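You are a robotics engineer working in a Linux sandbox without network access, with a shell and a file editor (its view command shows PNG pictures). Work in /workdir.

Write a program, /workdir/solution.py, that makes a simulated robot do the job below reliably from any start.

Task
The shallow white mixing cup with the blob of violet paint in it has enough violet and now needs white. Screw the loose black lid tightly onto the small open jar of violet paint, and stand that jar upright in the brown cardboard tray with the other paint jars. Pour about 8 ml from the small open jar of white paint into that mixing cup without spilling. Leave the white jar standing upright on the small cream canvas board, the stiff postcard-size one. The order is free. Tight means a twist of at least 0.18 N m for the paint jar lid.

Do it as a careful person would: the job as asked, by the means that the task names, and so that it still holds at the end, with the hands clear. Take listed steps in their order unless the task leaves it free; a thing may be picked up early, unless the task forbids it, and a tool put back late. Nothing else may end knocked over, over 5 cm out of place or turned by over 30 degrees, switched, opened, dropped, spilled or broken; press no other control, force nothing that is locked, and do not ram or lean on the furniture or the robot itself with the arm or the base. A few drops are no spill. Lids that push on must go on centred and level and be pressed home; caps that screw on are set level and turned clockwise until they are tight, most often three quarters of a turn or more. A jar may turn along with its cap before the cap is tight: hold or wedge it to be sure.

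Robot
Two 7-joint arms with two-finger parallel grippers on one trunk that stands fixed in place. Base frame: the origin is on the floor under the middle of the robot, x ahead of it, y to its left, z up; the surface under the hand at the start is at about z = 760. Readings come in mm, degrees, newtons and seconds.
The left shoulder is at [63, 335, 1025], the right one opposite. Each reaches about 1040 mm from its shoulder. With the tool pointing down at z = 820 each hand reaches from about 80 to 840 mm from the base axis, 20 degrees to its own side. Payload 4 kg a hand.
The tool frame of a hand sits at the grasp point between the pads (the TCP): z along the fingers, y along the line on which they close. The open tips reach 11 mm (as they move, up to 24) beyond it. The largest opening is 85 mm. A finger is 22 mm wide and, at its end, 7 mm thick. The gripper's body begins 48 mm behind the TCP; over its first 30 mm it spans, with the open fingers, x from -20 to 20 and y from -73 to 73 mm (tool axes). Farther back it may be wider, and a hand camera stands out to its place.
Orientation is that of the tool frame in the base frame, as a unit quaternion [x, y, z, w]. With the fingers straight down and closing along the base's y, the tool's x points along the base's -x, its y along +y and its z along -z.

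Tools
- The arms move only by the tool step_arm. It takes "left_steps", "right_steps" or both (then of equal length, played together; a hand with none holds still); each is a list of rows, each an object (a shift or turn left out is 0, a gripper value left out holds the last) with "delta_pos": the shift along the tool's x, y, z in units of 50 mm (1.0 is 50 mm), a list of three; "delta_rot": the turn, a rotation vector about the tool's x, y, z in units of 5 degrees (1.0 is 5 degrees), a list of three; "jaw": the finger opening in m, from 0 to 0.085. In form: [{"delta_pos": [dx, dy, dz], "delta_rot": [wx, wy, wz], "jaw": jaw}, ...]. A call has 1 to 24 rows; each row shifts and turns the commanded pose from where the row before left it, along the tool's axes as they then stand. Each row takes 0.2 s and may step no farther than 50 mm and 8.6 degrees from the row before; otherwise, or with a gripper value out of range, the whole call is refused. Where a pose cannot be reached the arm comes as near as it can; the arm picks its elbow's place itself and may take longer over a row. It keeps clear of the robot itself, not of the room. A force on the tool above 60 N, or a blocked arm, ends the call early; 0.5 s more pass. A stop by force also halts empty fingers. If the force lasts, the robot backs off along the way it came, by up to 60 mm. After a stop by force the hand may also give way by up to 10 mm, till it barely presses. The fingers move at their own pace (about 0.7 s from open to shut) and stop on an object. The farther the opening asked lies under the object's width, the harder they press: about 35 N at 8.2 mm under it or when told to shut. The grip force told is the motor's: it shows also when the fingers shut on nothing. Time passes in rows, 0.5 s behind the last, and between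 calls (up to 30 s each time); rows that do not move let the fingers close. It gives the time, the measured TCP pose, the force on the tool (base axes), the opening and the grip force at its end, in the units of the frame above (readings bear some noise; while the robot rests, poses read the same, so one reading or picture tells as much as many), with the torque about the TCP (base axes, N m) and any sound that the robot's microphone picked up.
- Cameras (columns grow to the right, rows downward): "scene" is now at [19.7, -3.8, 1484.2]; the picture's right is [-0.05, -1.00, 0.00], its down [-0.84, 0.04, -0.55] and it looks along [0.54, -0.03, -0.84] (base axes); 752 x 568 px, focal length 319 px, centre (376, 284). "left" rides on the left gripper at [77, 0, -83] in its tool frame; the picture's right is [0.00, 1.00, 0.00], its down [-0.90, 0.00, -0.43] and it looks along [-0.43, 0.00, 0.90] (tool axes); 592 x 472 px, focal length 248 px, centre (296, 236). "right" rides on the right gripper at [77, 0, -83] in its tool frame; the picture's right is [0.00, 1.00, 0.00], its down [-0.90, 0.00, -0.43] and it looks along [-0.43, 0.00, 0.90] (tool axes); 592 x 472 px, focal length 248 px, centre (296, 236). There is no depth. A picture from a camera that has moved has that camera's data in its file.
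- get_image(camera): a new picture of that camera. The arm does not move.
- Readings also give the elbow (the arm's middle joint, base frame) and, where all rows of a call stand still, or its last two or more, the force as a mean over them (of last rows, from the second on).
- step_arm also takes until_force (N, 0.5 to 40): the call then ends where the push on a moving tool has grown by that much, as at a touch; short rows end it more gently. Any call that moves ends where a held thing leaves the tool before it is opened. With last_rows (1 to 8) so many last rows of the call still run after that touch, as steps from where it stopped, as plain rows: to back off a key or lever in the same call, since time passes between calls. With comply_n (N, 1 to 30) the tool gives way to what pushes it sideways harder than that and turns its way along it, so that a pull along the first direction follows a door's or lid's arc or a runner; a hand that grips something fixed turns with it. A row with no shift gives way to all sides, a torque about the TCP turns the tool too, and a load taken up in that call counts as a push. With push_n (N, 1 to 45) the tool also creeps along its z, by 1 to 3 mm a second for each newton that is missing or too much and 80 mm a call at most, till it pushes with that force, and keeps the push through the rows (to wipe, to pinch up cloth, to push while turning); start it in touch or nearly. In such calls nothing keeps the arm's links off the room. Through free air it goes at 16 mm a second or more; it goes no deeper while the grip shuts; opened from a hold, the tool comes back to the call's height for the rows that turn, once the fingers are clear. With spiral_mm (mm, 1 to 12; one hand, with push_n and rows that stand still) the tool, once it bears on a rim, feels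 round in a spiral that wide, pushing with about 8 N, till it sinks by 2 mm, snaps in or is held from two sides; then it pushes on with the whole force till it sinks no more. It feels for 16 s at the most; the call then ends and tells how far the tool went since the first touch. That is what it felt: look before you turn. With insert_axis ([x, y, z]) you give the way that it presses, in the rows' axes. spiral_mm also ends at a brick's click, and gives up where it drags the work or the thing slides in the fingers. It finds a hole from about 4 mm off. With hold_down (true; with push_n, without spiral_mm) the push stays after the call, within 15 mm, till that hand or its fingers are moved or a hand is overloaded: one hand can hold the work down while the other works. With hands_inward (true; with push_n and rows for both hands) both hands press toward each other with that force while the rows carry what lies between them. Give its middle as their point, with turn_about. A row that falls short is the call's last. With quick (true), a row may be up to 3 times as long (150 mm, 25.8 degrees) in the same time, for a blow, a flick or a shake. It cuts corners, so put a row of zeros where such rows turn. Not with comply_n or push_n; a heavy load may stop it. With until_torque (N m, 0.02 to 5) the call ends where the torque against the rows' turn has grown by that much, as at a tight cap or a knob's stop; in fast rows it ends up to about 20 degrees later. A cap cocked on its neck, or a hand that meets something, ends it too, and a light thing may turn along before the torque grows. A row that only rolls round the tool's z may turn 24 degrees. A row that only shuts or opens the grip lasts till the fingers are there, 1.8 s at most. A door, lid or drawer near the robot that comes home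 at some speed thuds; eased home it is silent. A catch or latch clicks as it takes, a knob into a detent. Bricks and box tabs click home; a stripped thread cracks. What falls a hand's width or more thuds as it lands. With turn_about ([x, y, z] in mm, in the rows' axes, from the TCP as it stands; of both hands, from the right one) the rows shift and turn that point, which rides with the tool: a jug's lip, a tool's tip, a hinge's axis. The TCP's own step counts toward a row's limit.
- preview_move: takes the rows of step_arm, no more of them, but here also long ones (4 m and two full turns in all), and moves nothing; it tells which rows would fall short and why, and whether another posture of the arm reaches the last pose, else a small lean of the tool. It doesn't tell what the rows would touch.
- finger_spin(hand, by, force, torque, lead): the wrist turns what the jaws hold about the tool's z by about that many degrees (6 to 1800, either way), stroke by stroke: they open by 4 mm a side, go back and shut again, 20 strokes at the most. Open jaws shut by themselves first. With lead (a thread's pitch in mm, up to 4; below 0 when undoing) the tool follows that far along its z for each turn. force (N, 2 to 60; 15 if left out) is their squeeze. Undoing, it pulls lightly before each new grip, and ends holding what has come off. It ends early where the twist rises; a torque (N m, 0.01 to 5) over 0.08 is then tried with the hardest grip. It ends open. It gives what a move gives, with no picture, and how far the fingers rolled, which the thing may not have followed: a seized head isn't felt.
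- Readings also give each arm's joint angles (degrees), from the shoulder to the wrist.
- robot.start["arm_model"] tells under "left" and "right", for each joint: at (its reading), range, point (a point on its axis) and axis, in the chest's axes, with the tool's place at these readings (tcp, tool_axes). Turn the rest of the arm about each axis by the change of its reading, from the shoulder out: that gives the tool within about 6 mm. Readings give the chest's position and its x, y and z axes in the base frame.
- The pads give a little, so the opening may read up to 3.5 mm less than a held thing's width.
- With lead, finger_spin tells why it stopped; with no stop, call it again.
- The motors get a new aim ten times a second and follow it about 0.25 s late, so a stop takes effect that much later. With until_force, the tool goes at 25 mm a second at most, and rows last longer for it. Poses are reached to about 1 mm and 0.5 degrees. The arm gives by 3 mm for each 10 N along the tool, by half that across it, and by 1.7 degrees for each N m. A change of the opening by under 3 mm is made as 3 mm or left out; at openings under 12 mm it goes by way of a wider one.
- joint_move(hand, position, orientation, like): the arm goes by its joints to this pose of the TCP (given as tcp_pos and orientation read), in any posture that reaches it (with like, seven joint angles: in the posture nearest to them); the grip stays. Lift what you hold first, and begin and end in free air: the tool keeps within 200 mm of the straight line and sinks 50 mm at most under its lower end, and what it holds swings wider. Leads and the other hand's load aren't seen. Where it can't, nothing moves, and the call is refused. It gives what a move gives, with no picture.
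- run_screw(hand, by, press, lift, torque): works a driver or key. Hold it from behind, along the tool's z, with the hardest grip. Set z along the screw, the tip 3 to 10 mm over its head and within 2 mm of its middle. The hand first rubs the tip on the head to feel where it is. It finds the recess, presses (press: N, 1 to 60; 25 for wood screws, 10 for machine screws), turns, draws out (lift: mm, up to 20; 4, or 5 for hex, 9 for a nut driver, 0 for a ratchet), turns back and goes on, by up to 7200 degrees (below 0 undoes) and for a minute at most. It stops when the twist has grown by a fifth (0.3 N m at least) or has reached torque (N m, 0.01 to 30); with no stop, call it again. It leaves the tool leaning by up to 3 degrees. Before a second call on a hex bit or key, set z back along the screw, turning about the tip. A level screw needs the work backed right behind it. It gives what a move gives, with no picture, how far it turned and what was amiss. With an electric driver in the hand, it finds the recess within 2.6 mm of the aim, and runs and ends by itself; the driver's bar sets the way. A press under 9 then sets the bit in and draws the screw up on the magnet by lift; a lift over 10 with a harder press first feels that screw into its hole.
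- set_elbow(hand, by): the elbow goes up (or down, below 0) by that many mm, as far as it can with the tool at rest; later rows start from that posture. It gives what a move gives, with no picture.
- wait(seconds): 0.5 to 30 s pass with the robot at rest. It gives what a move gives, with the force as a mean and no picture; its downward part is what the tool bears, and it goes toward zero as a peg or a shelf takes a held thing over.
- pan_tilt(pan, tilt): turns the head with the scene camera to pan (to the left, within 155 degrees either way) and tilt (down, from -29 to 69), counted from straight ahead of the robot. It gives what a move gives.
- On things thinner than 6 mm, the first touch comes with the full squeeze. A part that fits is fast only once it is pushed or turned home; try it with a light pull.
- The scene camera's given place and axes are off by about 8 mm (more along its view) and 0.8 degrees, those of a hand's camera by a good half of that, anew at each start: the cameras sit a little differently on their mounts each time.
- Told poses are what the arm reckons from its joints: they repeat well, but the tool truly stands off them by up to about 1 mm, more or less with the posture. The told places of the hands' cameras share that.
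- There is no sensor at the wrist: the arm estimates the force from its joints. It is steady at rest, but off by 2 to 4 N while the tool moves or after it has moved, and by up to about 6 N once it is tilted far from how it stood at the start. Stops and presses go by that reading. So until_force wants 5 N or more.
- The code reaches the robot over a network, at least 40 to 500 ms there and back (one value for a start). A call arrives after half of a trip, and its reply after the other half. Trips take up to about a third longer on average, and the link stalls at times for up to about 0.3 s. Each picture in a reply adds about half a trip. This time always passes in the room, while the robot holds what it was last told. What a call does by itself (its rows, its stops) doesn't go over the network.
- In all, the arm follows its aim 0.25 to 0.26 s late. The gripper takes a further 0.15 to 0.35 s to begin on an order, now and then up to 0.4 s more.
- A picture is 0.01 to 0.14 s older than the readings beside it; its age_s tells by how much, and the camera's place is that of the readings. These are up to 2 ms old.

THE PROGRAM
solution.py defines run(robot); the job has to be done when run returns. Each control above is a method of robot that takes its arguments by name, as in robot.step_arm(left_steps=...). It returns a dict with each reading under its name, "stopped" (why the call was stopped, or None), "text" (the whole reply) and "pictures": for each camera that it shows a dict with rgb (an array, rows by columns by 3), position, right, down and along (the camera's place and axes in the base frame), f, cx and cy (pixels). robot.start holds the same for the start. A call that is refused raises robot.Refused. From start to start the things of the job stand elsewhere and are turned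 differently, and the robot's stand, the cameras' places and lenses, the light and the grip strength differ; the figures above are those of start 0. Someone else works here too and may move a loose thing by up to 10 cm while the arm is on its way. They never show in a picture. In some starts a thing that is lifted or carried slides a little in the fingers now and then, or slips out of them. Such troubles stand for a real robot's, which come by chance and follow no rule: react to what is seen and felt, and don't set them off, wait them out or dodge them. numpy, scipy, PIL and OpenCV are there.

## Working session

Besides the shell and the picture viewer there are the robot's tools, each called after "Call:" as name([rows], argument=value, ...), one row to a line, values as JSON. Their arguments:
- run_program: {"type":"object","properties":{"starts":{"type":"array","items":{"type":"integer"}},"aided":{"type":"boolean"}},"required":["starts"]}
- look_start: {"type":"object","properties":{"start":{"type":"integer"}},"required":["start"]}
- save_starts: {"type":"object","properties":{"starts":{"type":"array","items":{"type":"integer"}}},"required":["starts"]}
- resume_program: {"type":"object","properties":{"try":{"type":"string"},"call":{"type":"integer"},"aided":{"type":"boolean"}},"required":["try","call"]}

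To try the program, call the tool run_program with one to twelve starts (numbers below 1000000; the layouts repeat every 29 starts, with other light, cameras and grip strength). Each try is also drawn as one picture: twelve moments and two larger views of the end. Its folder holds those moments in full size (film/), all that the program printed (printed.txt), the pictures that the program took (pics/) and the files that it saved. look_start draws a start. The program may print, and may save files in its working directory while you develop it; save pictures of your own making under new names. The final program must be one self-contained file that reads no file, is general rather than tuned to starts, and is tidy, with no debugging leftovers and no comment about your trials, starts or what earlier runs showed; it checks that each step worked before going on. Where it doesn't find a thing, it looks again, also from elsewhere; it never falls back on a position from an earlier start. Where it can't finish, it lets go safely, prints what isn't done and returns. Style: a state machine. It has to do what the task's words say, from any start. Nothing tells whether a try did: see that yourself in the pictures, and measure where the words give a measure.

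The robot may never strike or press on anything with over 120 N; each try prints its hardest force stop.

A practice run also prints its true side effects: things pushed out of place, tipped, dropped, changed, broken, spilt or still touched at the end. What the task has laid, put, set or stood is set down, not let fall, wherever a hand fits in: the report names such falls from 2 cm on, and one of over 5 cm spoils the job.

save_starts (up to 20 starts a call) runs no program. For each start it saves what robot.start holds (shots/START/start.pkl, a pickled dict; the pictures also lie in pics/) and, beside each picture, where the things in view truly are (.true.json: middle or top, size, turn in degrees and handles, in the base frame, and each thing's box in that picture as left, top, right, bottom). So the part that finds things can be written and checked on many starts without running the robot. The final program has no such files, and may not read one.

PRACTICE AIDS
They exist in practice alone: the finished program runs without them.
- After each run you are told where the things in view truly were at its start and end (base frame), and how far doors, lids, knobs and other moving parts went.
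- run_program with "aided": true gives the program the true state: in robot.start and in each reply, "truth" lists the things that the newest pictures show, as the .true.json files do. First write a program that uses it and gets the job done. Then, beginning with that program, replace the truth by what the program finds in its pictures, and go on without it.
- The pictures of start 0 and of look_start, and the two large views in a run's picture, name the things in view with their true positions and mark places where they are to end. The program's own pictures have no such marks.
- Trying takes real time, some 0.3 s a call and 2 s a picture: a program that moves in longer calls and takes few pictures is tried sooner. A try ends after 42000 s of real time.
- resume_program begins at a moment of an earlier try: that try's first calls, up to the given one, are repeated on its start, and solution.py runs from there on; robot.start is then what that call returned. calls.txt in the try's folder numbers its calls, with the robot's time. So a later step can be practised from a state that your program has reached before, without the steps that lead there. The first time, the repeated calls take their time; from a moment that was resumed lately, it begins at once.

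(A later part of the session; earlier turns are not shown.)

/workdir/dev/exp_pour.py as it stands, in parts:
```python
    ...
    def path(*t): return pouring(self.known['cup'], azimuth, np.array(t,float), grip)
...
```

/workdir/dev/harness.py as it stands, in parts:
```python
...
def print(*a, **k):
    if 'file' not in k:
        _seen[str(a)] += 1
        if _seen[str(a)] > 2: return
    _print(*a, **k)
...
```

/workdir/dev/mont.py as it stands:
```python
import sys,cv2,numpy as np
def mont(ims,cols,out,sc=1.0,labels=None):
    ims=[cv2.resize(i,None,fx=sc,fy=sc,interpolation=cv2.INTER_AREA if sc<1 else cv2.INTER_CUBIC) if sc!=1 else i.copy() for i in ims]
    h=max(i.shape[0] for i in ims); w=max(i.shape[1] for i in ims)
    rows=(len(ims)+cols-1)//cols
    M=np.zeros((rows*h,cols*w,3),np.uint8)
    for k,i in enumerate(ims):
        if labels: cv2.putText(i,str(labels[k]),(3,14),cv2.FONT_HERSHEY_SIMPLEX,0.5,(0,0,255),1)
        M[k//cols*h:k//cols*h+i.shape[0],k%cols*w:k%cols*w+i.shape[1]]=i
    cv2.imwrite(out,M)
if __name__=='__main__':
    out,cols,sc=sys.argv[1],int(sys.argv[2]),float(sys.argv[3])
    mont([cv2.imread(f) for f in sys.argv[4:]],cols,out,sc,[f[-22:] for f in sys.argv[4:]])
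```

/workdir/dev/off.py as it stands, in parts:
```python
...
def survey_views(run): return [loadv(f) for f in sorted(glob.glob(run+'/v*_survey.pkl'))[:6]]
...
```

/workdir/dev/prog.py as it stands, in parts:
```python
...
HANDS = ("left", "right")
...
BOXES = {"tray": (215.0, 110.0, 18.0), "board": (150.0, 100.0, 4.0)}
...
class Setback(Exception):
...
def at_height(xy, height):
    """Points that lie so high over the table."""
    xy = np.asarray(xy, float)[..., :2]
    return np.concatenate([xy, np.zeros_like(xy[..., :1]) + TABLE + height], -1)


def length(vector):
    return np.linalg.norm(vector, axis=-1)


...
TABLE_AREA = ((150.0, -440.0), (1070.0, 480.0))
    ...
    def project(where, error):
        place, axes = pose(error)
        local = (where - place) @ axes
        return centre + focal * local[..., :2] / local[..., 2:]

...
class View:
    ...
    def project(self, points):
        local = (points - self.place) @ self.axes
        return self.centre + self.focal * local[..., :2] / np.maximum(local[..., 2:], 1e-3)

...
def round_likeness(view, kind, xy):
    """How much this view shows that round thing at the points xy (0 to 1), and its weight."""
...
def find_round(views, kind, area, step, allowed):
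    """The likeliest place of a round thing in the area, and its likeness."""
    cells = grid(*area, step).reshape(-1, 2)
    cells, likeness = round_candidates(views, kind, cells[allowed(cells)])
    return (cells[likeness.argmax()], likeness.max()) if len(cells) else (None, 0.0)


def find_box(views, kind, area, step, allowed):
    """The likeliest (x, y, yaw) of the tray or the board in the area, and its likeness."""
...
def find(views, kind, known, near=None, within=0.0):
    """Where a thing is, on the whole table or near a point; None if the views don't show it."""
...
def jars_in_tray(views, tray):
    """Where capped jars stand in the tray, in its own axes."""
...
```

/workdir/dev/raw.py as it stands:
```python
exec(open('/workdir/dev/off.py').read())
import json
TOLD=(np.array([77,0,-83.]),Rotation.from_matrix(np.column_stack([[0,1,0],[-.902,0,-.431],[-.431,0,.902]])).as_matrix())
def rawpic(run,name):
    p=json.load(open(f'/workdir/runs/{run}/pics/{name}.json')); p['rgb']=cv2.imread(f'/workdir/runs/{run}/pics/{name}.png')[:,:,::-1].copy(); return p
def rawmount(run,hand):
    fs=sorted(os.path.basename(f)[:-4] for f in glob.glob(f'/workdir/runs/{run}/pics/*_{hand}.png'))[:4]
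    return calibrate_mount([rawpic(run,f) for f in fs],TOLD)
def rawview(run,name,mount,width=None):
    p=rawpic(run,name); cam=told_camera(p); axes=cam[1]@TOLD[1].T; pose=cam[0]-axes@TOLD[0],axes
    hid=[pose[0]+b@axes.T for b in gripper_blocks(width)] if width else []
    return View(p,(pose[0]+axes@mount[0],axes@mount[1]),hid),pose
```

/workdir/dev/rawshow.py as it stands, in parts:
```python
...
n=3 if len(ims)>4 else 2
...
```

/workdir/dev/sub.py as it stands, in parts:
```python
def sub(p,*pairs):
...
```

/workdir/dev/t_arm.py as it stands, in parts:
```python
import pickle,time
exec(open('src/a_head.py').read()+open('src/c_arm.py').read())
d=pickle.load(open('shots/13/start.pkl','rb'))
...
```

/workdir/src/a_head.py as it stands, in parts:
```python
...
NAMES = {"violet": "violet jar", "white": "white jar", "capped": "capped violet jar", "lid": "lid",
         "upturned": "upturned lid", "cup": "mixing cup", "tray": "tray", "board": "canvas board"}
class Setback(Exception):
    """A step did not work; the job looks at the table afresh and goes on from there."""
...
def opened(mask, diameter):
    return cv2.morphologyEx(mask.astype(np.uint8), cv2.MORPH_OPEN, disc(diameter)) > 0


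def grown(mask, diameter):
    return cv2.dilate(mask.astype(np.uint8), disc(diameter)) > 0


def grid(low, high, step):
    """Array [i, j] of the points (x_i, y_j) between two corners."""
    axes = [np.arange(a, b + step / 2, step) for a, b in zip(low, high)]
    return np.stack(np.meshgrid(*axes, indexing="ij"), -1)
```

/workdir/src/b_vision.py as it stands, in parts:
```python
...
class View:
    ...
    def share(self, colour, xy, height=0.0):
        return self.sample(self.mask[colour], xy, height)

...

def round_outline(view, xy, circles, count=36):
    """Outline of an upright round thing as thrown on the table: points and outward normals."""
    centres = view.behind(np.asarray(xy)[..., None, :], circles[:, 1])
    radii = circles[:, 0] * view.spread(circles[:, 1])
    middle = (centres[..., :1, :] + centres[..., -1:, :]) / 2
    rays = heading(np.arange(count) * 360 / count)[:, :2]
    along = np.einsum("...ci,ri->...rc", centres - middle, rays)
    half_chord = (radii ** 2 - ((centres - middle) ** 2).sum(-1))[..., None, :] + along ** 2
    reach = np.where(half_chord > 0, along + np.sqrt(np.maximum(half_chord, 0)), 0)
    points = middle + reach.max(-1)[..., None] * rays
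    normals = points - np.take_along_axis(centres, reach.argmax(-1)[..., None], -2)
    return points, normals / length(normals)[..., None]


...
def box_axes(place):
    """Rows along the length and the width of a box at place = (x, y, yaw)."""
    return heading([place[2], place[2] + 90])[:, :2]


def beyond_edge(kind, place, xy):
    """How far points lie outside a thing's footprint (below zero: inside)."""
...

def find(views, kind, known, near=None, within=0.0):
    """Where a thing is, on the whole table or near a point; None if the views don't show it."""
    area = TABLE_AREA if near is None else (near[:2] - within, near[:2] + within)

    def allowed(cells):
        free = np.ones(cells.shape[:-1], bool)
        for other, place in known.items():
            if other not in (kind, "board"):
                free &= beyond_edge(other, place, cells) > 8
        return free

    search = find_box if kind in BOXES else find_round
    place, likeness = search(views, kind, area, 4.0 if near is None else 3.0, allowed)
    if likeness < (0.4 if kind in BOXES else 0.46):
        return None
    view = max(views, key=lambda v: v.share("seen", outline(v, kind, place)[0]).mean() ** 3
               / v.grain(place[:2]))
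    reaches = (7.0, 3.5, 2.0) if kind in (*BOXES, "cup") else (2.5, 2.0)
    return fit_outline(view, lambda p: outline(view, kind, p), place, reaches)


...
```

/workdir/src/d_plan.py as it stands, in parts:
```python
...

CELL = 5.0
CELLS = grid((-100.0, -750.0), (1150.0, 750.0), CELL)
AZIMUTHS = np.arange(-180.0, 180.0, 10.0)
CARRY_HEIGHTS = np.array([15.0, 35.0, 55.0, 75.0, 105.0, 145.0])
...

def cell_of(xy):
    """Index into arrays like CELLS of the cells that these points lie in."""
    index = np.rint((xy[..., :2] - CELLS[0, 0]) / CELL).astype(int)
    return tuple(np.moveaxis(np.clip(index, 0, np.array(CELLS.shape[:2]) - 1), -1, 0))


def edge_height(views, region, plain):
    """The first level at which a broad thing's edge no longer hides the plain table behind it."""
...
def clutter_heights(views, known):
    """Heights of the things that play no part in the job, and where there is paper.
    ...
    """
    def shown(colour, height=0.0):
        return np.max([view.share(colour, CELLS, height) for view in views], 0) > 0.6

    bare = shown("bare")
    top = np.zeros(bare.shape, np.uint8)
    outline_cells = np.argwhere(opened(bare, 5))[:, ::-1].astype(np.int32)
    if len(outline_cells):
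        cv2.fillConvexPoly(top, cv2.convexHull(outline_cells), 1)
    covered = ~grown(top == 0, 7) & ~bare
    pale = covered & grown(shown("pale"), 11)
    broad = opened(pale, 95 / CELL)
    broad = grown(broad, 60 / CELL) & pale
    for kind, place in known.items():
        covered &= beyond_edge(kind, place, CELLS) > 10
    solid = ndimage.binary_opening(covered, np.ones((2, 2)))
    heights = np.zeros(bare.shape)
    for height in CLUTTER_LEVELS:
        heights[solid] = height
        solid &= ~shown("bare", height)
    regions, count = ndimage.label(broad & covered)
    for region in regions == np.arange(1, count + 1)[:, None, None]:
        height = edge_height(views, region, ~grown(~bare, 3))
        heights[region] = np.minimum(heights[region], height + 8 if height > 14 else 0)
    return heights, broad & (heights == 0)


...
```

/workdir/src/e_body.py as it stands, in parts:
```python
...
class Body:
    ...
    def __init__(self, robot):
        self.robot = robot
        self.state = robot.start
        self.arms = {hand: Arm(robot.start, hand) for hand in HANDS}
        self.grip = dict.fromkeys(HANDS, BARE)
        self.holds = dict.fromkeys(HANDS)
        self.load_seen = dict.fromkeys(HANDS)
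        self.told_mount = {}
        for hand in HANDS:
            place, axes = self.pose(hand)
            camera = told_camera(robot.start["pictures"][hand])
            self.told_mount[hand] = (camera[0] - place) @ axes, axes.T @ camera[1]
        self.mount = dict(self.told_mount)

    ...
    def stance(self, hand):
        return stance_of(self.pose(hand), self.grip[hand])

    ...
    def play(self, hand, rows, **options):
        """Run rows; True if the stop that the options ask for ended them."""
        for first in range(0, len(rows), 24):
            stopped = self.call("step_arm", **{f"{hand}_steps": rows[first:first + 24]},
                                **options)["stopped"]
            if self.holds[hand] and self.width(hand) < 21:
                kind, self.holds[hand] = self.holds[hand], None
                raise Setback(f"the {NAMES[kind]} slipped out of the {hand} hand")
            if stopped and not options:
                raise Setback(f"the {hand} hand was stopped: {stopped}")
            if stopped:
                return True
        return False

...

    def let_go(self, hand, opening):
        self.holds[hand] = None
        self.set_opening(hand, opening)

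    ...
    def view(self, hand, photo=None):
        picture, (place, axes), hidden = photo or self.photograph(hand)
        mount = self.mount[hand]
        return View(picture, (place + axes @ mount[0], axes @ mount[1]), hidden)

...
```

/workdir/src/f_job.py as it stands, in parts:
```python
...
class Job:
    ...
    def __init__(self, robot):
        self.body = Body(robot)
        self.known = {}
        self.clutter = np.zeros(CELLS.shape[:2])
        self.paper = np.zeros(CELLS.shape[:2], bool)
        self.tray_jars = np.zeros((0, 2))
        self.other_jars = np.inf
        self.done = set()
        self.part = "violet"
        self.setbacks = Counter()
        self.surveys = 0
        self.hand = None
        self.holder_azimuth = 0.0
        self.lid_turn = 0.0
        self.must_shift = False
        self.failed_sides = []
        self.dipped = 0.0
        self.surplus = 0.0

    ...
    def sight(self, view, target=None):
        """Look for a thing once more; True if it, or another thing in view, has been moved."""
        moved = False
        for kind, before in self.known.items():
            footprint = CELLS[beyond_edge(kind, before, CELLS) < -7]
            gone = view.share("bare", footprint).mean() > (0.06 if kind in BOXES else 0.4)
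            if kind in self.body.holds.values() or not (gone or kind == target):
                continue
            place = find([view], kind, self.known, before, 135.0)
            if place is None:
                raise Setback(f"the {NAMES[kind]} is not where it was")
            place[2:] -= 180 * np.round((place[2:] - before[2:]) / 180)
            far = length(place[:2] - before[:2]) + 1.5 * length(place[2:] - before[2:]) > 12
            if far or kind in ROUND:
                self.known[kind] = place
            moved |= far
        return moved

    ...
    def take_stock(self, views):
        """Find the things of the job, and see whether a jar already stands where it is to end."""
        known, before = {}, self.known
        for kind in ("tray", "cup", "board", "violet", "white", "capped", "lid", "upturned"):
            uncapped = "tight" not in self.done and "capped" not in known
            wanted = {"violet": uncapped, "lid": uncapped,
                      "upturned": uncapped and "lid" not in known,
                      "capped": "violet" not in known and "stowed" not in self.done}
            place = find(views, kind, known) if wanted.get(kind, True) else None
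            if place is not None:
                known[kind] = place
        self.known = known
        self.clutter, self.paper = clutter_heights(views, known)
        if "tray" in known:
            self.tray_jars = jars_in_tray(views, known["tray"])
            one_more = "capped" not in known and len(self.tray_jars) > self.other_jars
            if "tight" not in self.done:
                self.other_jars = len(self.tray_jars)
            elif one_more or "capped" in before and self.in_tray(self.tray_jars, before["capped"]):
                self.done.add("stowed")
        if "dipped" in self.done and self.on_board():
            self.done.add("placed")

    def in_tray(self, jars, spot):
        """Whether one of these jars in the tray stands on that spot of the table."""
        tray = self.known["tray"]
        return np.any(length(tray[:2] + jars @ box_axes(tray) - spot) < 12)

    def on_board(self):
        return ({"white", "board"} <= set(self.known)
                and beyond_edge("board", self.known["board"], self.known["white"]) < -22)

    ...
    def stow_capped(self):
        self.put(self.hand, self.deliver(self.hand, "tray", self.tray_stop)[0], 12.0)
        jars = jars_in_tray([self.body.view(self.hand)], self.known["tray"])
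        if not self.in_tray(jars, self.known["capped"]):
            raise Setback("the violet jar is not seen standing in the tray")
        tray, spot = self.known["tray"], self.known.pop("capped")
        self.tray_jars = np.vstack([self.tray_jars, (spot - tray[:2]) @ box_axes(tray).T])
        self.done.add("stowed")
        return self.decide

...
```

```bash
cd /workdir && sed -n 305,365p src/f_job.py; cat dev/off.py; cat dev/rawshow.py; cat dev/build.sh; cat runs/021_start1019/printed.txt; ls runs/021_start1019/pics | head -40
```

```text
            self.tray_jars = jars_in_tray(views, known["tray"])
            one_more = "capped" not in known and len(self.tray_jars) > self.other_jars
            if "tight" not in self.done:
                self.other_jars = len(self.tray_jars)
            elif one_more or "capped" in before and self.in_tray(self.tray_jars, before["capped"]):
                self.done.add("stowed")
        if "dipped" in self.done and self.on_board():
            self.done.add("placed")

    def in_tray(self, jars, spot):
        """Whether one of these jars in the tray stands on that spot of the table."""
        tray = self.known["tray"]
        return np.any(length(tray[:2] + jars @ box_axes(tray) - spot) < 12)

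    def on_board(self):
        return ({"white", "board"} <= set(self.known)
                and beyond_edge("board", self.known["board"], self.known["white"]) < -22)

    def decide(self):
        """Go on with the first part of the job that is not done and not given up."""
        if "stowed" not in self.done and self.setbacks["violet"] < MOST_SETBACKS:
            self.part = "violet"
            if "tight" in self.done:
                state, needs = self.take_capped, ["capped", "tray"]
            elif "capped" in self.known:
                state, needs = self.hold_jar, ["tray"]
            elif "upturned" in self.known:
                state, needs = self.turn_lid_over, []
            else:
                state, needs = self.bring_lid_near, ["violet", "lid", "tray"]
        elif "placed" not in self.done and self.setbacks["white"] < MOST_SETBACKS:
            self.part = "white"
            state, needs = self.take_white, ["white", "board"]
            needs += [] if "dipped" in self.done else ["cup"]
        else:
            return self.finish
        for kind in needs:
                raise Setback(f"the {NAMES[kind]} is not to be seen")
        return state

    def set_aside(self, hand):
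        """Set down what the hand holds: right below if there is room, else on a free spot."""
        body, kind, grip = self.body, self.body.holds[hand], self.body.grip[hand]
        here = body.stance(hand)
        level = stances(here, here[2], here[3], grip.lean)
        if abs(here[4] - grip.lean) > 5:
            body.move(hand, level, turn=6.0)
        below = raised(level, -here[2])
        planner = self.planner(hand, without=[kind])
        if not planner.plan([Stop(below[None, None], np.zeros(1))], grip, kind, level):
            plan = self.onward(hand, [around(SPOTS, 0.0, grip.lean, self.spot_costs(kind, here))])
            below = plan.ways[0][0]
            body.move(hand, [raised(s, plan.heights[0] - s[2]) for s in (level, below)], 20.0, 6.0)
        self.put(hand, below, 22.0)

    def recover(self):
        """Put down what is held, clear the hands, and look again."""
        body = self.body
        for hand in HANDS:
            if body.holds[hand] and body.stance(hand)[2] > 2.5:
"""offline helpers: exec the program, load logged views"""
import pickle,glob,sys,os,time
sys.path.insert(0,'/workdir/dev')
from mont import mont
os.system('cat /workdir/src/[a-z]_*.py > /workdir/dev/prog.py')
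exec(open('/workdir/dev/prog.py').read())
N=dict(tray='paint tray',cup='mixing cup',board='postcard-size canvas board',violet='violet paint jar',capped='violet paint jar',lid='paint jar lid',white='white paint jar')
def loadv(f,mount=None,hide=True):
    d=pickle.load(open(f,'rb')); d['pic']['rgb']=cv2.imdecode(d['pic']['png'],1)
    if mount is None:
        sv=sorted(glob.glob(os.path.dirname(f)+'/survey*.pkl'))
        mount=pickle.load(open(sv[0],'rb'))['mount'][d['hand']] if sv else d['mount']
    P,R=d['pose']; d['view']=View(d['pic'],(P+R@mount[0],R@mount[1]),d['hidden'] if hide else ()); d['bgr']=np.ascontiguousarray(d['pic']['rgb'][:,:,::-1]); d['file']=f
    return d
def survey_views(run): return [loadv(f) for f in sorted(glob.glob(run+'/v*_survey.pkl'))[:6]]
def true_of(d,kind):
    c=[t for t in d['all'].values() if t['name']==N[kind]]
    if not c: return None
    t=c[0]; p=np.array(t.get('centre',t.get('top')))
    return np.r_[p[:2],t['yaw']] if kind in BOXES else p[:2]
def draw(d,pts,height=0,col=(0,0,255),sc=1,img=None,off=(0,0)):
    img=d['bgr'] if img is None else img
    for u in d['view'].project(at_height(pts,height)).reshape(-1,2):
        cv2.circle(img,tuple(np.clip((u-off+.5)*sc-.5,-99,9999).round().astype(int).tolist()),1 if sc>1 else 0,col,-1)
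def mapimg(h,paper,known={}):
    im=cv2.applyColorMap(np.clip(h*2,0,255).astype(np.uint8),cv2.COLORMAP_JET); im[h==0]=30; im[paper&(h==0)]=140
    for k,p in known.items(): im[abs(beyond_edge(k,p,CELLS))<3]=255
    return np.ascontiguousarray(im[::-1,::-1][:200,30:270])
import sys,cv2,numpy as np,glob
run=sys.argv[1]; ims=[]
for n in sys.argv[2:]:
    f=glob.glob(f'/workdir/runs/{run}/pics/{int(n):03d}_[lr]*.png')[0]; im=cv2.imread(f); cv2.putText(im,f.split('/')[-1],(5,15),0,.5,(0,255,0),1); ims.append(im)
n=3 if len(ims)>4 else 2
while len(ims)%n: ims.append(ims[0]*0)
cv2.imwrite('/tmp/a.png',np.vstack([np.hstack(ims[i:i+n]) for i in range(0,len(ims),n)]))
#!/bin/bash
# build.sh [python lines for the harness] ; build.sh final
cd /workdir
cat src/[a-z]_*.py > dev/prog.py
if [ "$1" = final ]; then cp dev/prog.py solution.py; else (cat dev/prog.py; echo; echo "$1"; cat dev/harness.py) > solution.py; fi
python3 -m py_compile solution.py && wc -l dev/prog.py
Setback: the tray is not where it was.
The job is done.
000_left.json
000_left.png
000_right.json
000_right.png
000_scene.json
000_scene.png
006_left.json
006_left.png
009_left.json
009_left.png
011_left.json
011_left.png
016_right.json
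016_right.png
019_right.json
019_right.png
021_right.json
021_right.png
028_right.json
028_right.png
030_right.json
030_right.png
036_right.json
036_right.png
041_left.json
041_left.png
044_left.json
044_left.png
053_left.json
053_left.png
066_left.json
066_left.png
077_left.json
077_left.png
087_left.json
087_left.png
162_right.json
162_right.png
164_right.json
164_right.png
```

```bash
cd /workdir && python3 dev/rawshow.py 021_start1019 6 9 11 16 19 21; ls runs/021_start1019/pics | grep png | tr '\n' ' '
```

```text
000_left.png 000_right.png 000_scene.png 006_left.png 009_left.png 011_left.png 016_right.png 019_right.png 021_right.png 028_right.png 030_right.png 036_right.png 041_left.png 044_left.png 053_left.png 066_left.png 077_left.png 087_left.png 162_right.png 164_right.png 173_right.png 175_right.png 177_right.png 179_right.png 181_right.png 183_right.png 185_right.png 187_right.png 189_right.png 191_right.png 193_right.png 195_right.png 197_right.png 200_right.png 202_right.png 203_right.png 216_left.png 219_left.png 221_left.png 224_right.png 227_right.png 229_right.png 234_left.png 236_left.png 241_left.png 243_left.png 245_left.png 247_left.png 249_left.png 251_left.png 253_left.png 254_left.png 256_left.png 258_left.png 259_left.png 262_left.png 266_left.png 270_left.png 274_left.png 279_left.png 282_left.png 284_left.png 286_left.png 287_left.png 289_left.png 291_left.png 293_left.png 295_left.png 296_left.png 303_left.png 
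```

View /tmp/a.png

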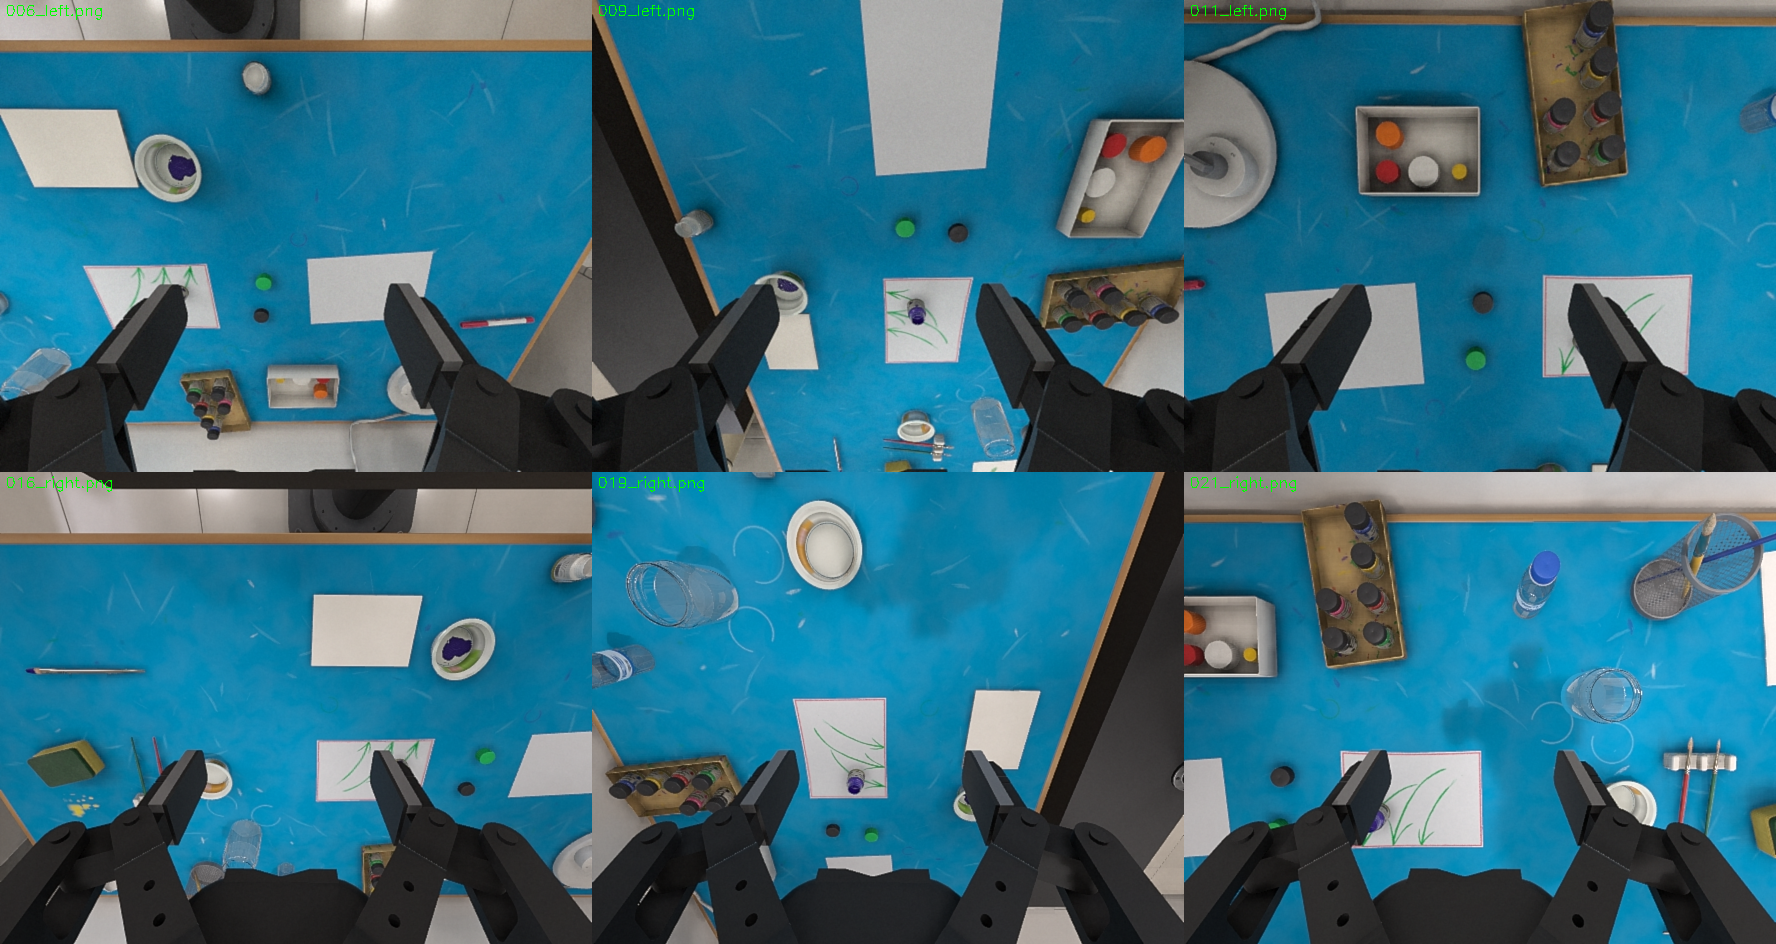

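```bash
cd /workdir && cat > /tmp/t1.py <<'EOF'
exec(open('/workdir/dev/raw.py').read())
run='021_start1019'
m={h:rawmount(run,h) for h in HANDS}
for names in (['006_left','009_left','011_left','016_right','019_right','021_right'],['216_left','219_left','221_left','224_right','227_right','229_right']):
    views=[rawview(run,n,m[n[4:]],85.)[0] for n in names]
    allowed=lambda c: np.ones(c.shape[:-1],bool)
    print(find_box(views,'tray',TABLE_AREA,4.0,allowed))
    print(' true', find_box(views,'tray',((860,-40),(980,80)),4.0,allowed))
    print(' other', find_box(views,'tray',TABLE_AREA,4.0,lambda c: length(c-(923,22))>200))
    known={}
    for kind in ("tray", "cup", "board", "violet", "white", "capped", "lid"):
        p=find(views,kind,known); print(kind,p)
        if p is not None: known[kind]=p
    print(jars_in_tray(views,known['tray']))
EOF
python3 /tmp/t1.py; python3 dev/rawshow.py 021_start1019 162 173 181 197 202 203
```

```text
(array([926.,  20.,   6.]), np.float32(0.6840513))
 true (array([924.,  20.,   6.]), np.float32(0.6811518))
 other (array([190., 444.,  90.]), np.float32(0.67003834))
tray [921.07803835  22.05457109   7.67696416]
cup [373.03300501  38.74554855]
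board [353.73670994 -96.91422295  89.28312639]
violet [592.78549615  -1.2872136 ]
white [269.75640622 158.96719079]
capped None
lid [647.05323261 139.43914411]
[[-74.71011167 -28.73260585]
 [-74.99165163  26.6313744 ]
 [-24.73577391  26.74110527]
 [ 76.32984018 -28.41013945]
 [-24.02337211 -28.36277697]
 [ 26.40431085 -28.14243732]]
(array([926.,  20.,   6.]), np.float32(0.70930994))
 true (array([924.,  20.,   6.]), np.float32(0.71485186))
 other (array([198., 304.,  90.]), np.float32(0.49904245))
tray [920.95189474  21.39555775   7.59568893]
cup [373.19911766  38.20442027]
board [353.6224835  -96.16389103  89.35719959]
violet None
white [269.73328238 159.06733427]
capped None
lid [ 214.20423251 -342.78320524]
[[-74.01361165 -28.35262841]
 [-74.53024168  27.25104844]
 [ 75.44436953 -27.5508837 ]
 [-24.19740237  27.30785892]
 [-23.97622035 -27.97469058]
 [ 26.01799325 -27.64682504]]
```

View /tmp/a.png

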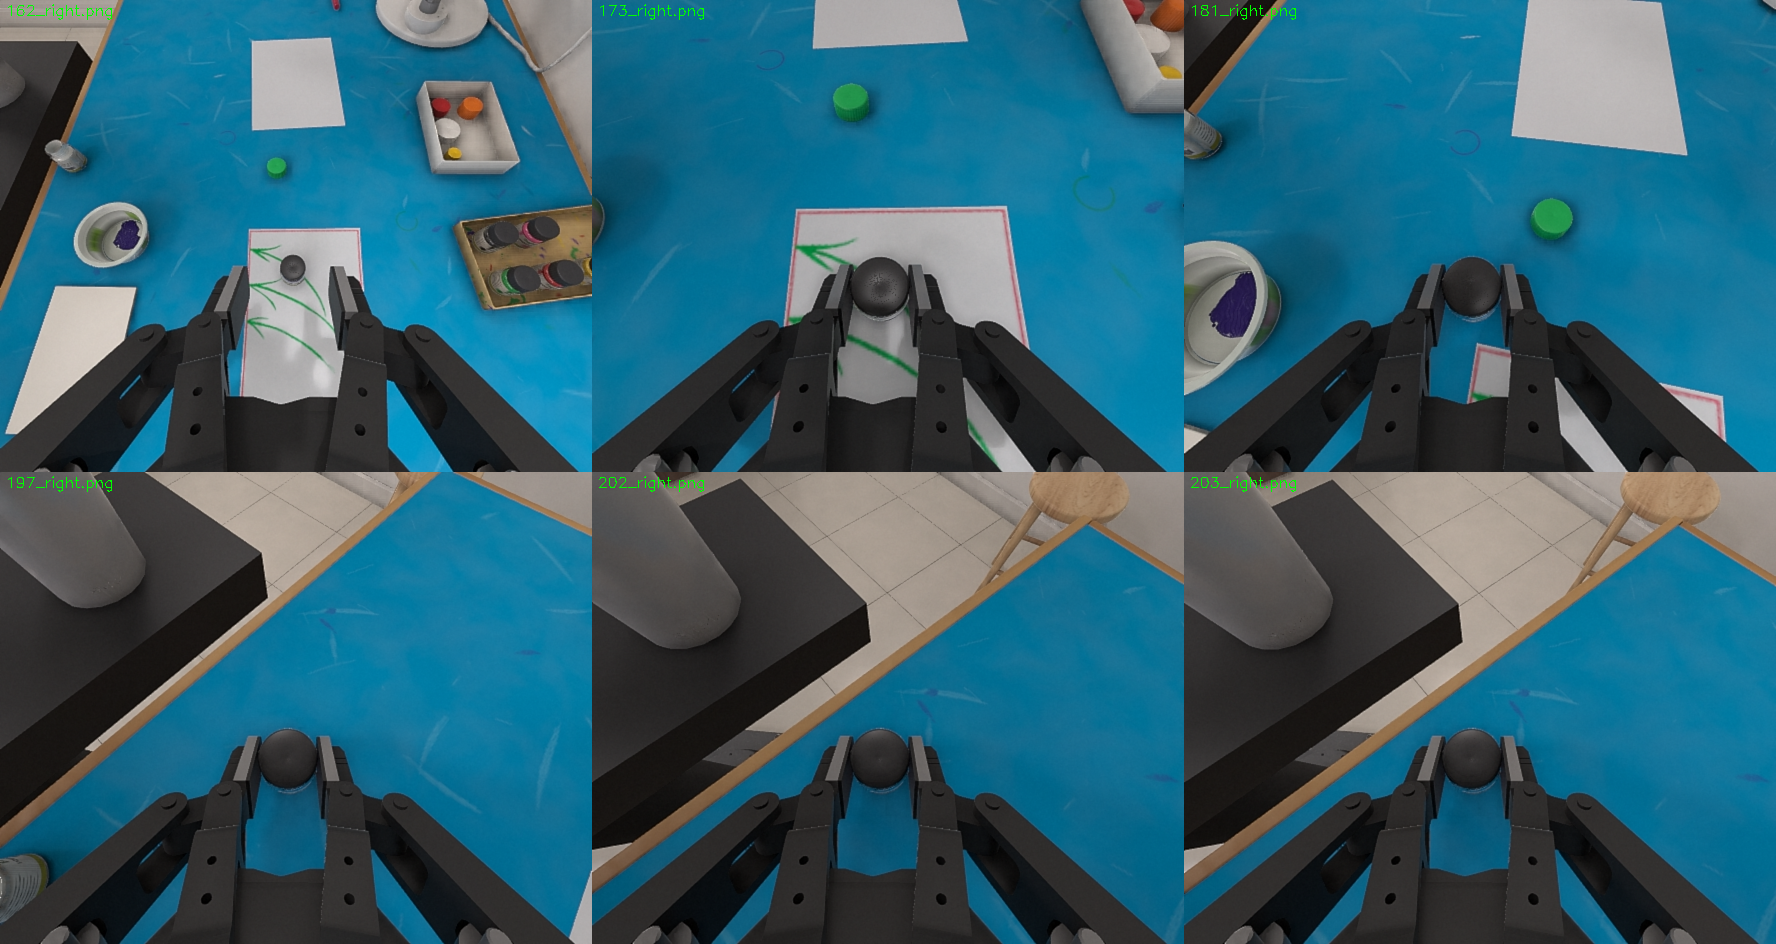

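```bash
cd /workdir && cat > /tmp/t2.py <<'EOF'
exec(open('/workdir/dev/raw.py').read())
run='021_start1019'
m={h:rawmount(run,h) for h in HANDS}
names=['216_left','219_left','221_left','224_right','227_right','229_right']
views=[rawview(run,n,m[n[4:]],85.)[0] for n in names]
allowed=lambda c: np.ones(c.shape[:-1],bool)
p,l=find_round(views,'capped',((280,355),(315,395)),2.0,allowed); print(p,l)
for v,n in zip(views,names): print(n,round_likeness(v,'capped',np.array([[297.,374.]])), v.project(at_height((297,374),20)))
print(find_round(views,'lid',TABLE_AREA,4.0,allowed))
EOF
python3 /tmp/t2.py; python3 dev/rawshow.py 021_start1019 216 219 221 224 227 229
```

```text
None 0.0
216_left (array([0.]), array([0.])) [465.55368567 -30.79235939]
219_left (array([0.]), array([0.])) [-26.10963001 106.65395569]
221_left (array([0.]), array([0.])) [228.60051382 641.95184887]
224_right (array([0.]), array([0.])) [669.67054063 230.80862051]
227_right (array([0.]), array([0.])) [325.17811772 450.72075149]
229_right (array([0.]), array([0.])) [-160.94769344  457.02769891]
(array([ 210., -344.]), np.float64(0.4624862833779593))
```

View /tmp/a.png

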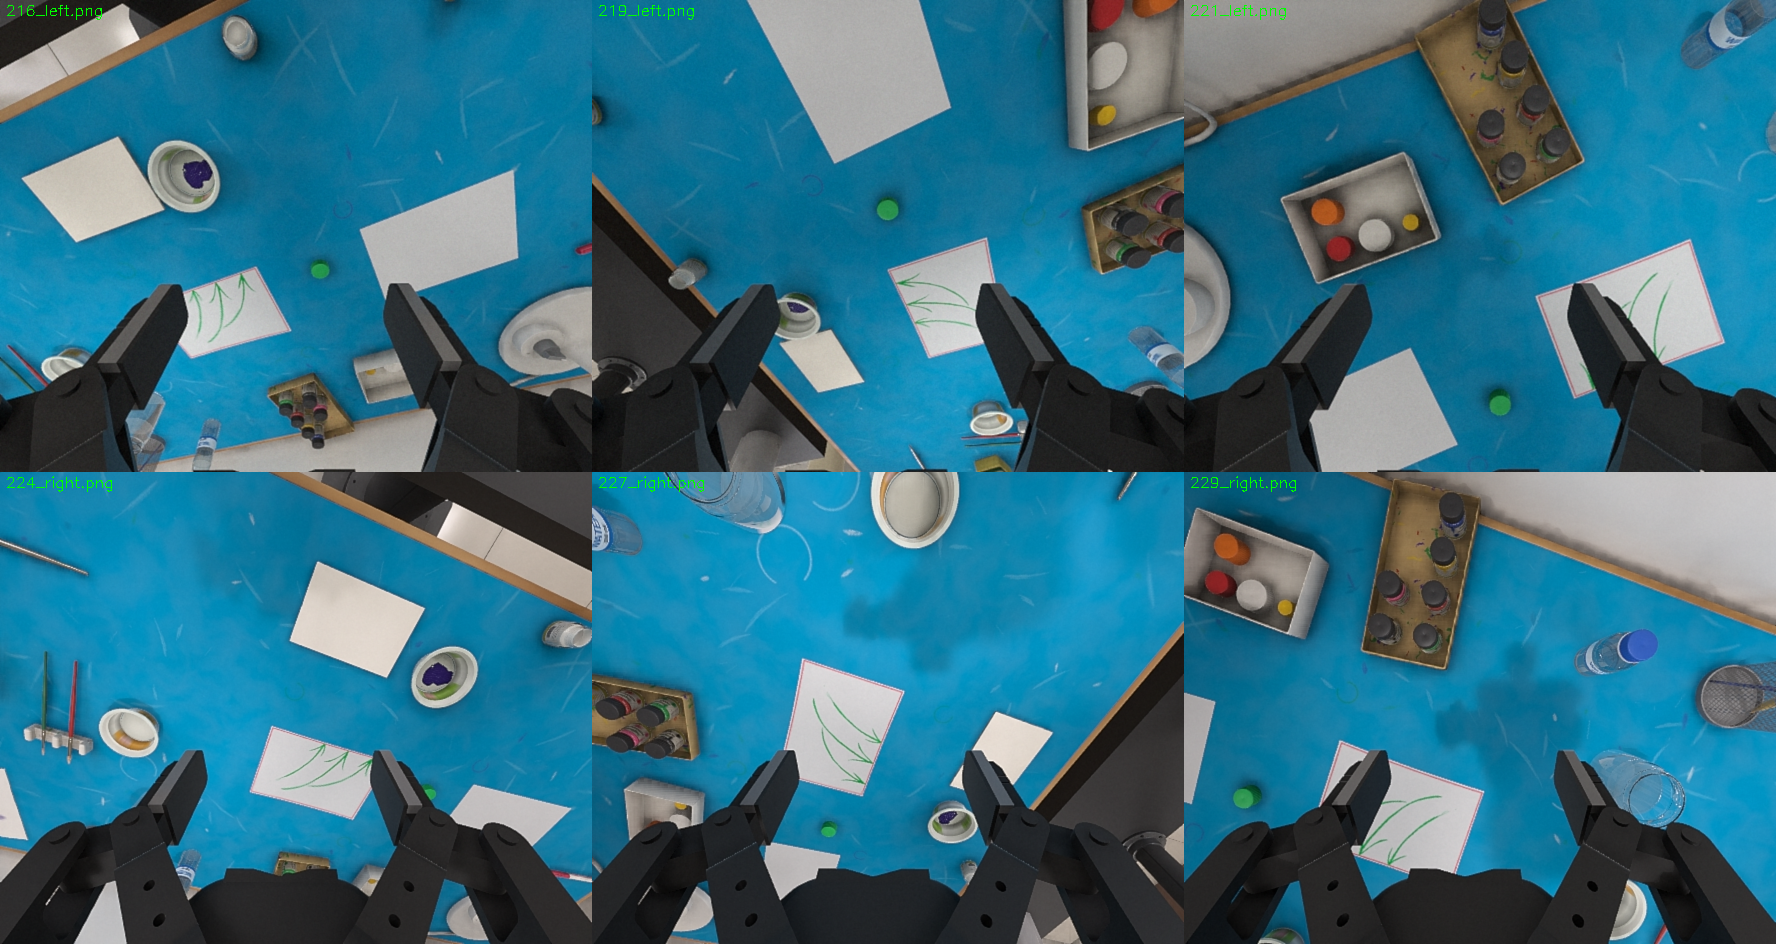

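```bash
cd /workdir && cp solution.py dev/final_021.py && cat > /tmp/e.py <<'EOF'
exec(open('/workdir/dev/sub.py').read())
sub('src/a_head.py',
('''    return np.stack(np.meshgrid(*axes, indexing="ij"), -1)
''','''    return np.stack(np.meshgrid(*axes, indexing="ij"), -1)


CELL = 5.0
CELLS = grid((-100.0, -750.0), (1150.0, 750.0), CELL)  # maps of the table have this shape


def cell_of(xy):
    """Index into a map of the cells that these points lie in."""
    index = np.rint((xy[..., :2] - CELLS[0, 0]) / CELL).astype(int)
    return tuple(np.moveaxis(np.clip(index, 0, np.array(CELLS.shape[:2]) - 1), -1, 0))
'''))
sub('src/d_plan.py',
('''CELL = 5.0
CELLS = grid((-100.0, -750.0), (1150.0, 750.0), CELL)
''',''),
('''def cell_of(xy):
    """Index into arrays like CELLS of the cells that these points lie in."""
    index = np.rint((xy[..., :2] - CELLS[0, 0]) / CELL).astype(int)
    return tuple(np.moveaxis(np.clip(index, 0, np.array(CELLS.shape[:2]) - 1), -1, 0))


''',''),
('''    def shown(colour, height=0.0):
        return np.max([view.share(colour, CELLS, height) for view in views], 0) > 0.6

    bare = shown("bare")
    top = np.zeros(bare.shape, np.uint8)
    outline_cells = np.argwhere(opened(bare, 5))[:, ::-1].astype(np.int32)
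    if len(outline_cells):
        cv2.fillConvexPoly(top, cv2.convexHull(outline_cells), 1)
    covered = ~grown(top == 0, 7) & ~bare
    pale = covered & grown(shown("pale"), 11)
''','''    bare = shown(views, "bare")
    covered = ~grown(~table_top(views), 7) & ~bare
    pale = covered & grown(shown(views, "pale"), 11)
'''),
('solid &= ~shown("bare", height)','solid &= ~shown(views, "bare", height)'))
sub('src/b_vision.py',
('''def round_outline(view, xy, circles, count=36):''','''def shown(views, colour, height=0.0):
    """Map of where any of the views shows that colour at that height."""
    return np.max([view.share(colour, CELLS, height) for view in views], 0) > 0.6


def table_top(views):
    """Map of the table's top, as far as the views show it."""
    top = np.zeros(CELLS.shape[:2], np.uint8)
    bare = np.argwhere(opened(shown(views, "bare"), 5))[:, ::-1].astype(np.int32)
    if len(bare):
        cv2.fillConvexPoly(top, cv2.convexHull(bare), 1)
    return top > 0


def round_outline(view, xy, circles, count=36):'''),
('''def find(views, kind, known, near=None, within=0.0):
    """Where a thing is, on the whole table or near a point; None if the views don't show it."""''',
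'''def find(views, kind, top, known, near=None, within=0.0):
    """Where a thing is, on the table's whole top or near a point; None if it doesn't show."""'''),
('''        free = np.ones(cells.shape[:-1], bool)
''','''        free = top[cell_of(cells)]
'''))
sub('src/e_body.py',
('''        self.load_seen = dict.fromkeys(HANDS)
''','''        self.load_seen = dict.fromkeys(HANDS)
        self.left_at = {}  # where each thing last left a hand
'''),
('''                kind, self.holds[hand] = self.holds[hand], None
                raise Setback(f"the {NAMES[kind]} slipped out of the {hand} hand")
''','''                raise Setback(f"the {NAMES[self.part_with(hand)]} slipped out of the {hand} hand")
'''),
('''    def let_go(self, hand, opening):
        self.holds[hand] = None
''','''    def part_with(self, hand):
        """Note that a hand is empty from here on; what it held."""
        kind, self.holds[hand] = self.holds[hand], None
        self.left_at[kind] = self.stance(hand)[:2]
        return kind

    def let_go(self, hand, opening):
        self.part_with(hand)
'''))
sub('src/f_job.py',
('''        self.clutter = np.zeros(CELLS.shape[:2])
''','''        self.top = np.zeros(CELLS.shape[:2], bool)
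        self.clutter = np.zeros(CELLS.shape[:2])
'''),
('find([view], kind, self.known, before, 135.0)','find([view], kind, self.top, self.known, before, 135.0)'),
('''        known, before = {}, self.known
''','''        self.top |= table_top(views)
        known = self.known = {}
'''),
('find(views, kind, known) if','find(views, kind, self.top, known) if'),
('''        self.known = known
        self.clutter, self.paper = clutter_heights(views, known)
        if "tray" in known:
            self.tray_jars = jars_in_tray(views, known["tray"])
            one_more = "capped" not in known and len(self.tray_jars) > self.other_jars
            if "tight" not in self.done:
                self.other_jars = len(self.tray_jars)
            elif one_more or "capped" in before and self.in_tray(self.tray_jars, before["capped"]):
                self.done.add("stowed")
        if "dipped" in self.done and self.on_board():
            self.done.add("placed")

    def in_tray(self, jars, spot):
        """Whether one of these jars in the tray stands on that spot of the table."""
        tray = self.known["tray"]
        return np.any(length(tray[:2] + jars @ box_axes(tray) - spot) < 12)
''','''        if "tray" in known:
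            self.count_jars(views)
        self.clutter, self.paper = clutter_heights(views, known)
        if "dipped" in self.done and self.on_board():
            self.done.add("placed")

    def count_jars(self, views):
        """The tray is known by its jars; one more is the violet one, if that was left there."""
        tray, left_at = self.known["tray"], self.body.left_at.get("capped")
        jars = self.tray_jars = jars_in_tray(views, tray)
        if len(jars) < 2:
            del self.known["tray"]
        elif "tight" not in self.done:
            self.other_jars = len(jars)
        elif len(jars) > self.other_jars and "capped" not in self.known:
            if left_at is not None and beyond_edge("tray", tray, left_at) < 30:
                self.done.add("stowed")
'''),
('''        jars = jars_in_tray([self.body.view(self.hand)], self.known["tray"])
        if not self.in_tray(jars, self.known["capped"]):
            raise Setback("the violet jar is not seen standing in the tray")
        tray, spot = self.known["tray"], self.known.pop("capped")
        self.tray_jars = np.vstack([self.tray_jars, (spot - tray[:2]) @ box_axes(tray).T])
''','''        tray = self.known["tray"]
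        spot = (self.known.pop("capped") - tray[:2]) @ box_axes(tray).T
        if not np.any(length(jars_in_tray([self.body.view(self.hand)], tray) - spot) < 12):
            raise Setback("the violet jar is not seen standing in the tray")
        self.tray_jars = np.vstack([self.tray_jars, spot])
'''))
EOF
python3 /tmp/e.py; grep -n "find(" dev/harness.py dev/fake.py | head; ls runs | wc -l; ls runs/*/v*_survey.pkl | cut -d/ -f2 | sort -u | wc -l; nproc
```

```text
dev/harness.py:53:def find(views, kind, known, near=None, within=0.0):
dev/harness.py:54:    t = _time.time(); f = _find(views, kind, known, near, within); T = _true(kind, f)
118
83
2
```

```bash
cd /workdir && sed -i 's/def find(views, kind, known, near=None, within=0.0):/def find(views, kind, top, known, near=None, within=0.0):/; s/f = _find(views, kind, known, near, within)/f = _find(views, kind, top, known, near, within)/' dev/harness.py && cat > dev/margin.py <<'EOF'
exec(open('/workdir/dev/raw.py').read())
part=int(sys.argv[1]); pat=sys.argv[2:] 
runs=sorted(r for p in pat for r in glob.glob('/workdir/runs/'+p))
for r in runs[part::2]:
    run=os.path.basename(r)
    if glob.glob(r+'/v*_survey.pkl'):
        try: views=[d['view'] for d in survey_views(r)]
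        except Exception as e: print(run,'skip',e); continue
    else:
        fs=sorted(os.path.basename(f)[:-4] for f in glob.glob(r+'/pics/*_[lr]*.png') if '000_' not in f)[:6]
        if len(fs)<6: continue
        m={h:rawmount(run,h) for h in HANDS}
        views=[rawview(run,n,m[n[4:]],85.)[0] for n in fs]
    top=table_top(views); known={}; out=[]
    for kind in ("tray","cup","board","violet","white","lid"):
        def allowed(cells,ex=None):
            free=top[cell_of(cells)]
            for o,p in known.items():
                if o not in (kind,'board'): free&=beyond_edge(o,p,cells)>8
            if ex is not None: free&=length(cells-ex[:2])>(100 if kind in BOXES else 40)
            return free
        s=find_box if kind in BOXES else find_round
        p,l=s(views,kind,TABLE_AREA,4.0,allowed)
        if p is None: out.append(f'{kind} None'); continue
        q,m2=s(views,kind,TABLE_AREA,4.0,lambda c:allowed(c,p))
        out.append(f'{kind} {l:.2f}/{m2:.2f}'+(f'@{q[0]:.0f},{q[1]:.0f}' if m2>0.33 else ''))
        if l>0.4: known[kind]=find(views,kind,top,known) if find(views,kind,top,known,p,12.) is None else find(views,kind,top,known,p,12.)
        if known.get(kind,0) is None: del known[kind]
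    xs=CELLS[top]
    print(run,' '.join(out),'jars',len(jars_in_tray(views,known['tray'])) if 'tray' in known else None,'x0',xs[:,0].min(),flush=True)
EOF
export OMP_NUM_THREADS=1 OPENBLAS_NUM_THREADS=1; (python3 dev/margin.py 0 '019_*' '021_*' > /tmp/m0.txt 2>&1 & python3 dev/margin.py 1 '019_*' '021_*' > /tmp/m1.txt 2>&1; wait); sort /tmp/m0.txt /tmp/m1.txt
```

```text
019_start1000 tray 0.76/0.23 cup 0.94/0.24 board 0.98/0.34@550,328 violet 0.82/0.01 white 0.76/0.30 lid 0.76/0.24 jars 6 x0 195.0
019_start1001 tray 0.76/0.25 cup 0.88/0.00 board 0.97/0.34@542,440 violet 0.90/0.04 white 0.95/0.34@622,-388 lid 0.85/0.26 jars 6 x0 195.0
019_start1002 tray 0.69/0.23 cup 0.95/0.14 board 1.00/0.32 violet 0.86/0.05 white 0.96/0.33@530,-360 lid 0.76/0.22 jars 6 x0 195.0
019_start1003 tray 0.73/0.22 cup 0.96/0.06 board 0.98/0.50@550,376 violet 0.83/0.04 white 0.97/0.27 lid 0.84/0.17 jars 6 x0 195.0
019_start1004 tray 0.74/0.23 cup 0.95/0.00 board 0.97/0.33 violet 0.83/0.04 white 0.93/0.38@678,-440 lid 0.88/0.22 jars 6 x0 245.0
019_start1005 tray 0.81/0.25 cup 0.97/0.17 board 0.97/0.33@550,328 violet 0.77/0.02 white 0.96/0.31 lid 0.82/0.22 jars 6 x0 195.0
019_start1006 tray 0.76/0.31 cup 0.97/0.17 board 0.96/0.34@550,332 violet 0.80/0.04 white 0.86/0.25 lid 0.76/0.29 jars 6 x0 195.0
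019_start1007 tray 0.75/0.22 cup 0.97/0.02 board 1.00/0.33@546,280 violet 0.85/0.06 white 0.97/0.39@534,-360 lid 0.79/0.23 jars 6 x0 195.0
019_start1008 tray 0.69/0.30 cup 0.94/0.21 board 0.88/0.32 violet 0.80/0.02 white 0.95/0.66@774,-440 lid 0.76/0.49@1070,12 jars 6 x0 345.0
019_start1009 tray 0.81/0.21 cup 0.96/0.03 board 0.97/0.33 violet 0.76/0.02 white 0.93/0.39@678,-404 lid 0.78/0.22 jars 6 x0 245.0
019_start1010 tray 0.75/0.21 cup 0.92/0.22 board 0.97/0.33 violet 0.86/0.07 white 0.86/0.36@674,-420 lid 0.81/0.25 jars 6 x0 245.0
019_start1011 tray 0.76/0.23 cup 0.97/0.00 board 0.98/0.33 violet 0.91/0.04 white 0.95/0.39@678,-440 lid 0.84/0.20 jars 6 x0 245.0
021_start1012 tray 0.78/0.25 cup 0.98/0.00 board 0.98/0.49@550,380 violet 0.86/0.02 white 0.97/0.33@622,-396 lid 0.78/0.20 jars 6 x0 195.0
021_start1013 tray 0.79/0.23 cup 0.97/0.00 board 0.98/0.33 violet 0.82/0.01 white 0.86/0.26 lid 0.78/0.27 jars 6 x0 195.0
021_start1014 tray 0.75/0.21 cup 0.98/0.17 board 1.00/0.35@598,376 violet 0.78/0.06 white 0.97/0.17 lid 0.72/0.15 jars 6 x0 245.0
021_start1015 tray 0.77/0.32 cup 0.94/0.00 board 0.99/0.46@542,480 violet 0.83/0.03 white 0.96/0.27 lid 0.73/0.19 jars 6 x0 195.0
021_start1016 tray 0.74/0.18 cup 0.89/0.27 board 0.90/0.34@598,328 violet 0.81/0.02 white 0.94/0.38@678,-436 lid 0.86/0.23 jars 6 x0 245.0
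021_start1017 tray 0.71/0.31 cup 0.97/0.00 board 0.99/0.32 violet 0.82/0.04 white 0.88/0.26 lid 0.74/0.27 jars 6 x0 195.0
021_start1018 tray 0.80/0.24 cup 0.94/0.15 board 0.98/0.41@598,376 violet 0.80/0.02 white 0.65/0.18 lid 0.87/0.22 jars 6 x0 245.0
021_start1019 tray 0.68/0.14 cup 0.92/0.20 board 0.95/0.32 violet 0.80/0.07 white 0.90/0.36@674,-436 lid 0.84/0.17 jars 6 x0 245.0
021_start1020 tray 0.82/0.20 cup 0.96/0.04 board 0.99/0.33 violet 0.81/0.04 white 0.97/0.28 lid 0.82/0.27 jars 6 x0 195.0
021_start1021 tray 0.71/0.26 cup 0.95/0.00 board 0.99/0.33@550,280 violet 0.87/0.03 white 0.95/0.32 lid 0.74/0.24 jars 6 x0 195.0
021_start1022 tray 0.77/0.21 cup 0.97/0.00 board 1.00/0.33 violet 0.79/0.05 white 0.96/0.31 lid 0.85/0.26 jars 6 x0 195.0
021_start1023 tray 0.83/0.21 cup 0.89/0.09 board 0.99/0.32 violet 0.83/0.05 white 0.98/0.32 lid 0.78/0.23 jars 6 x0 195.0
```

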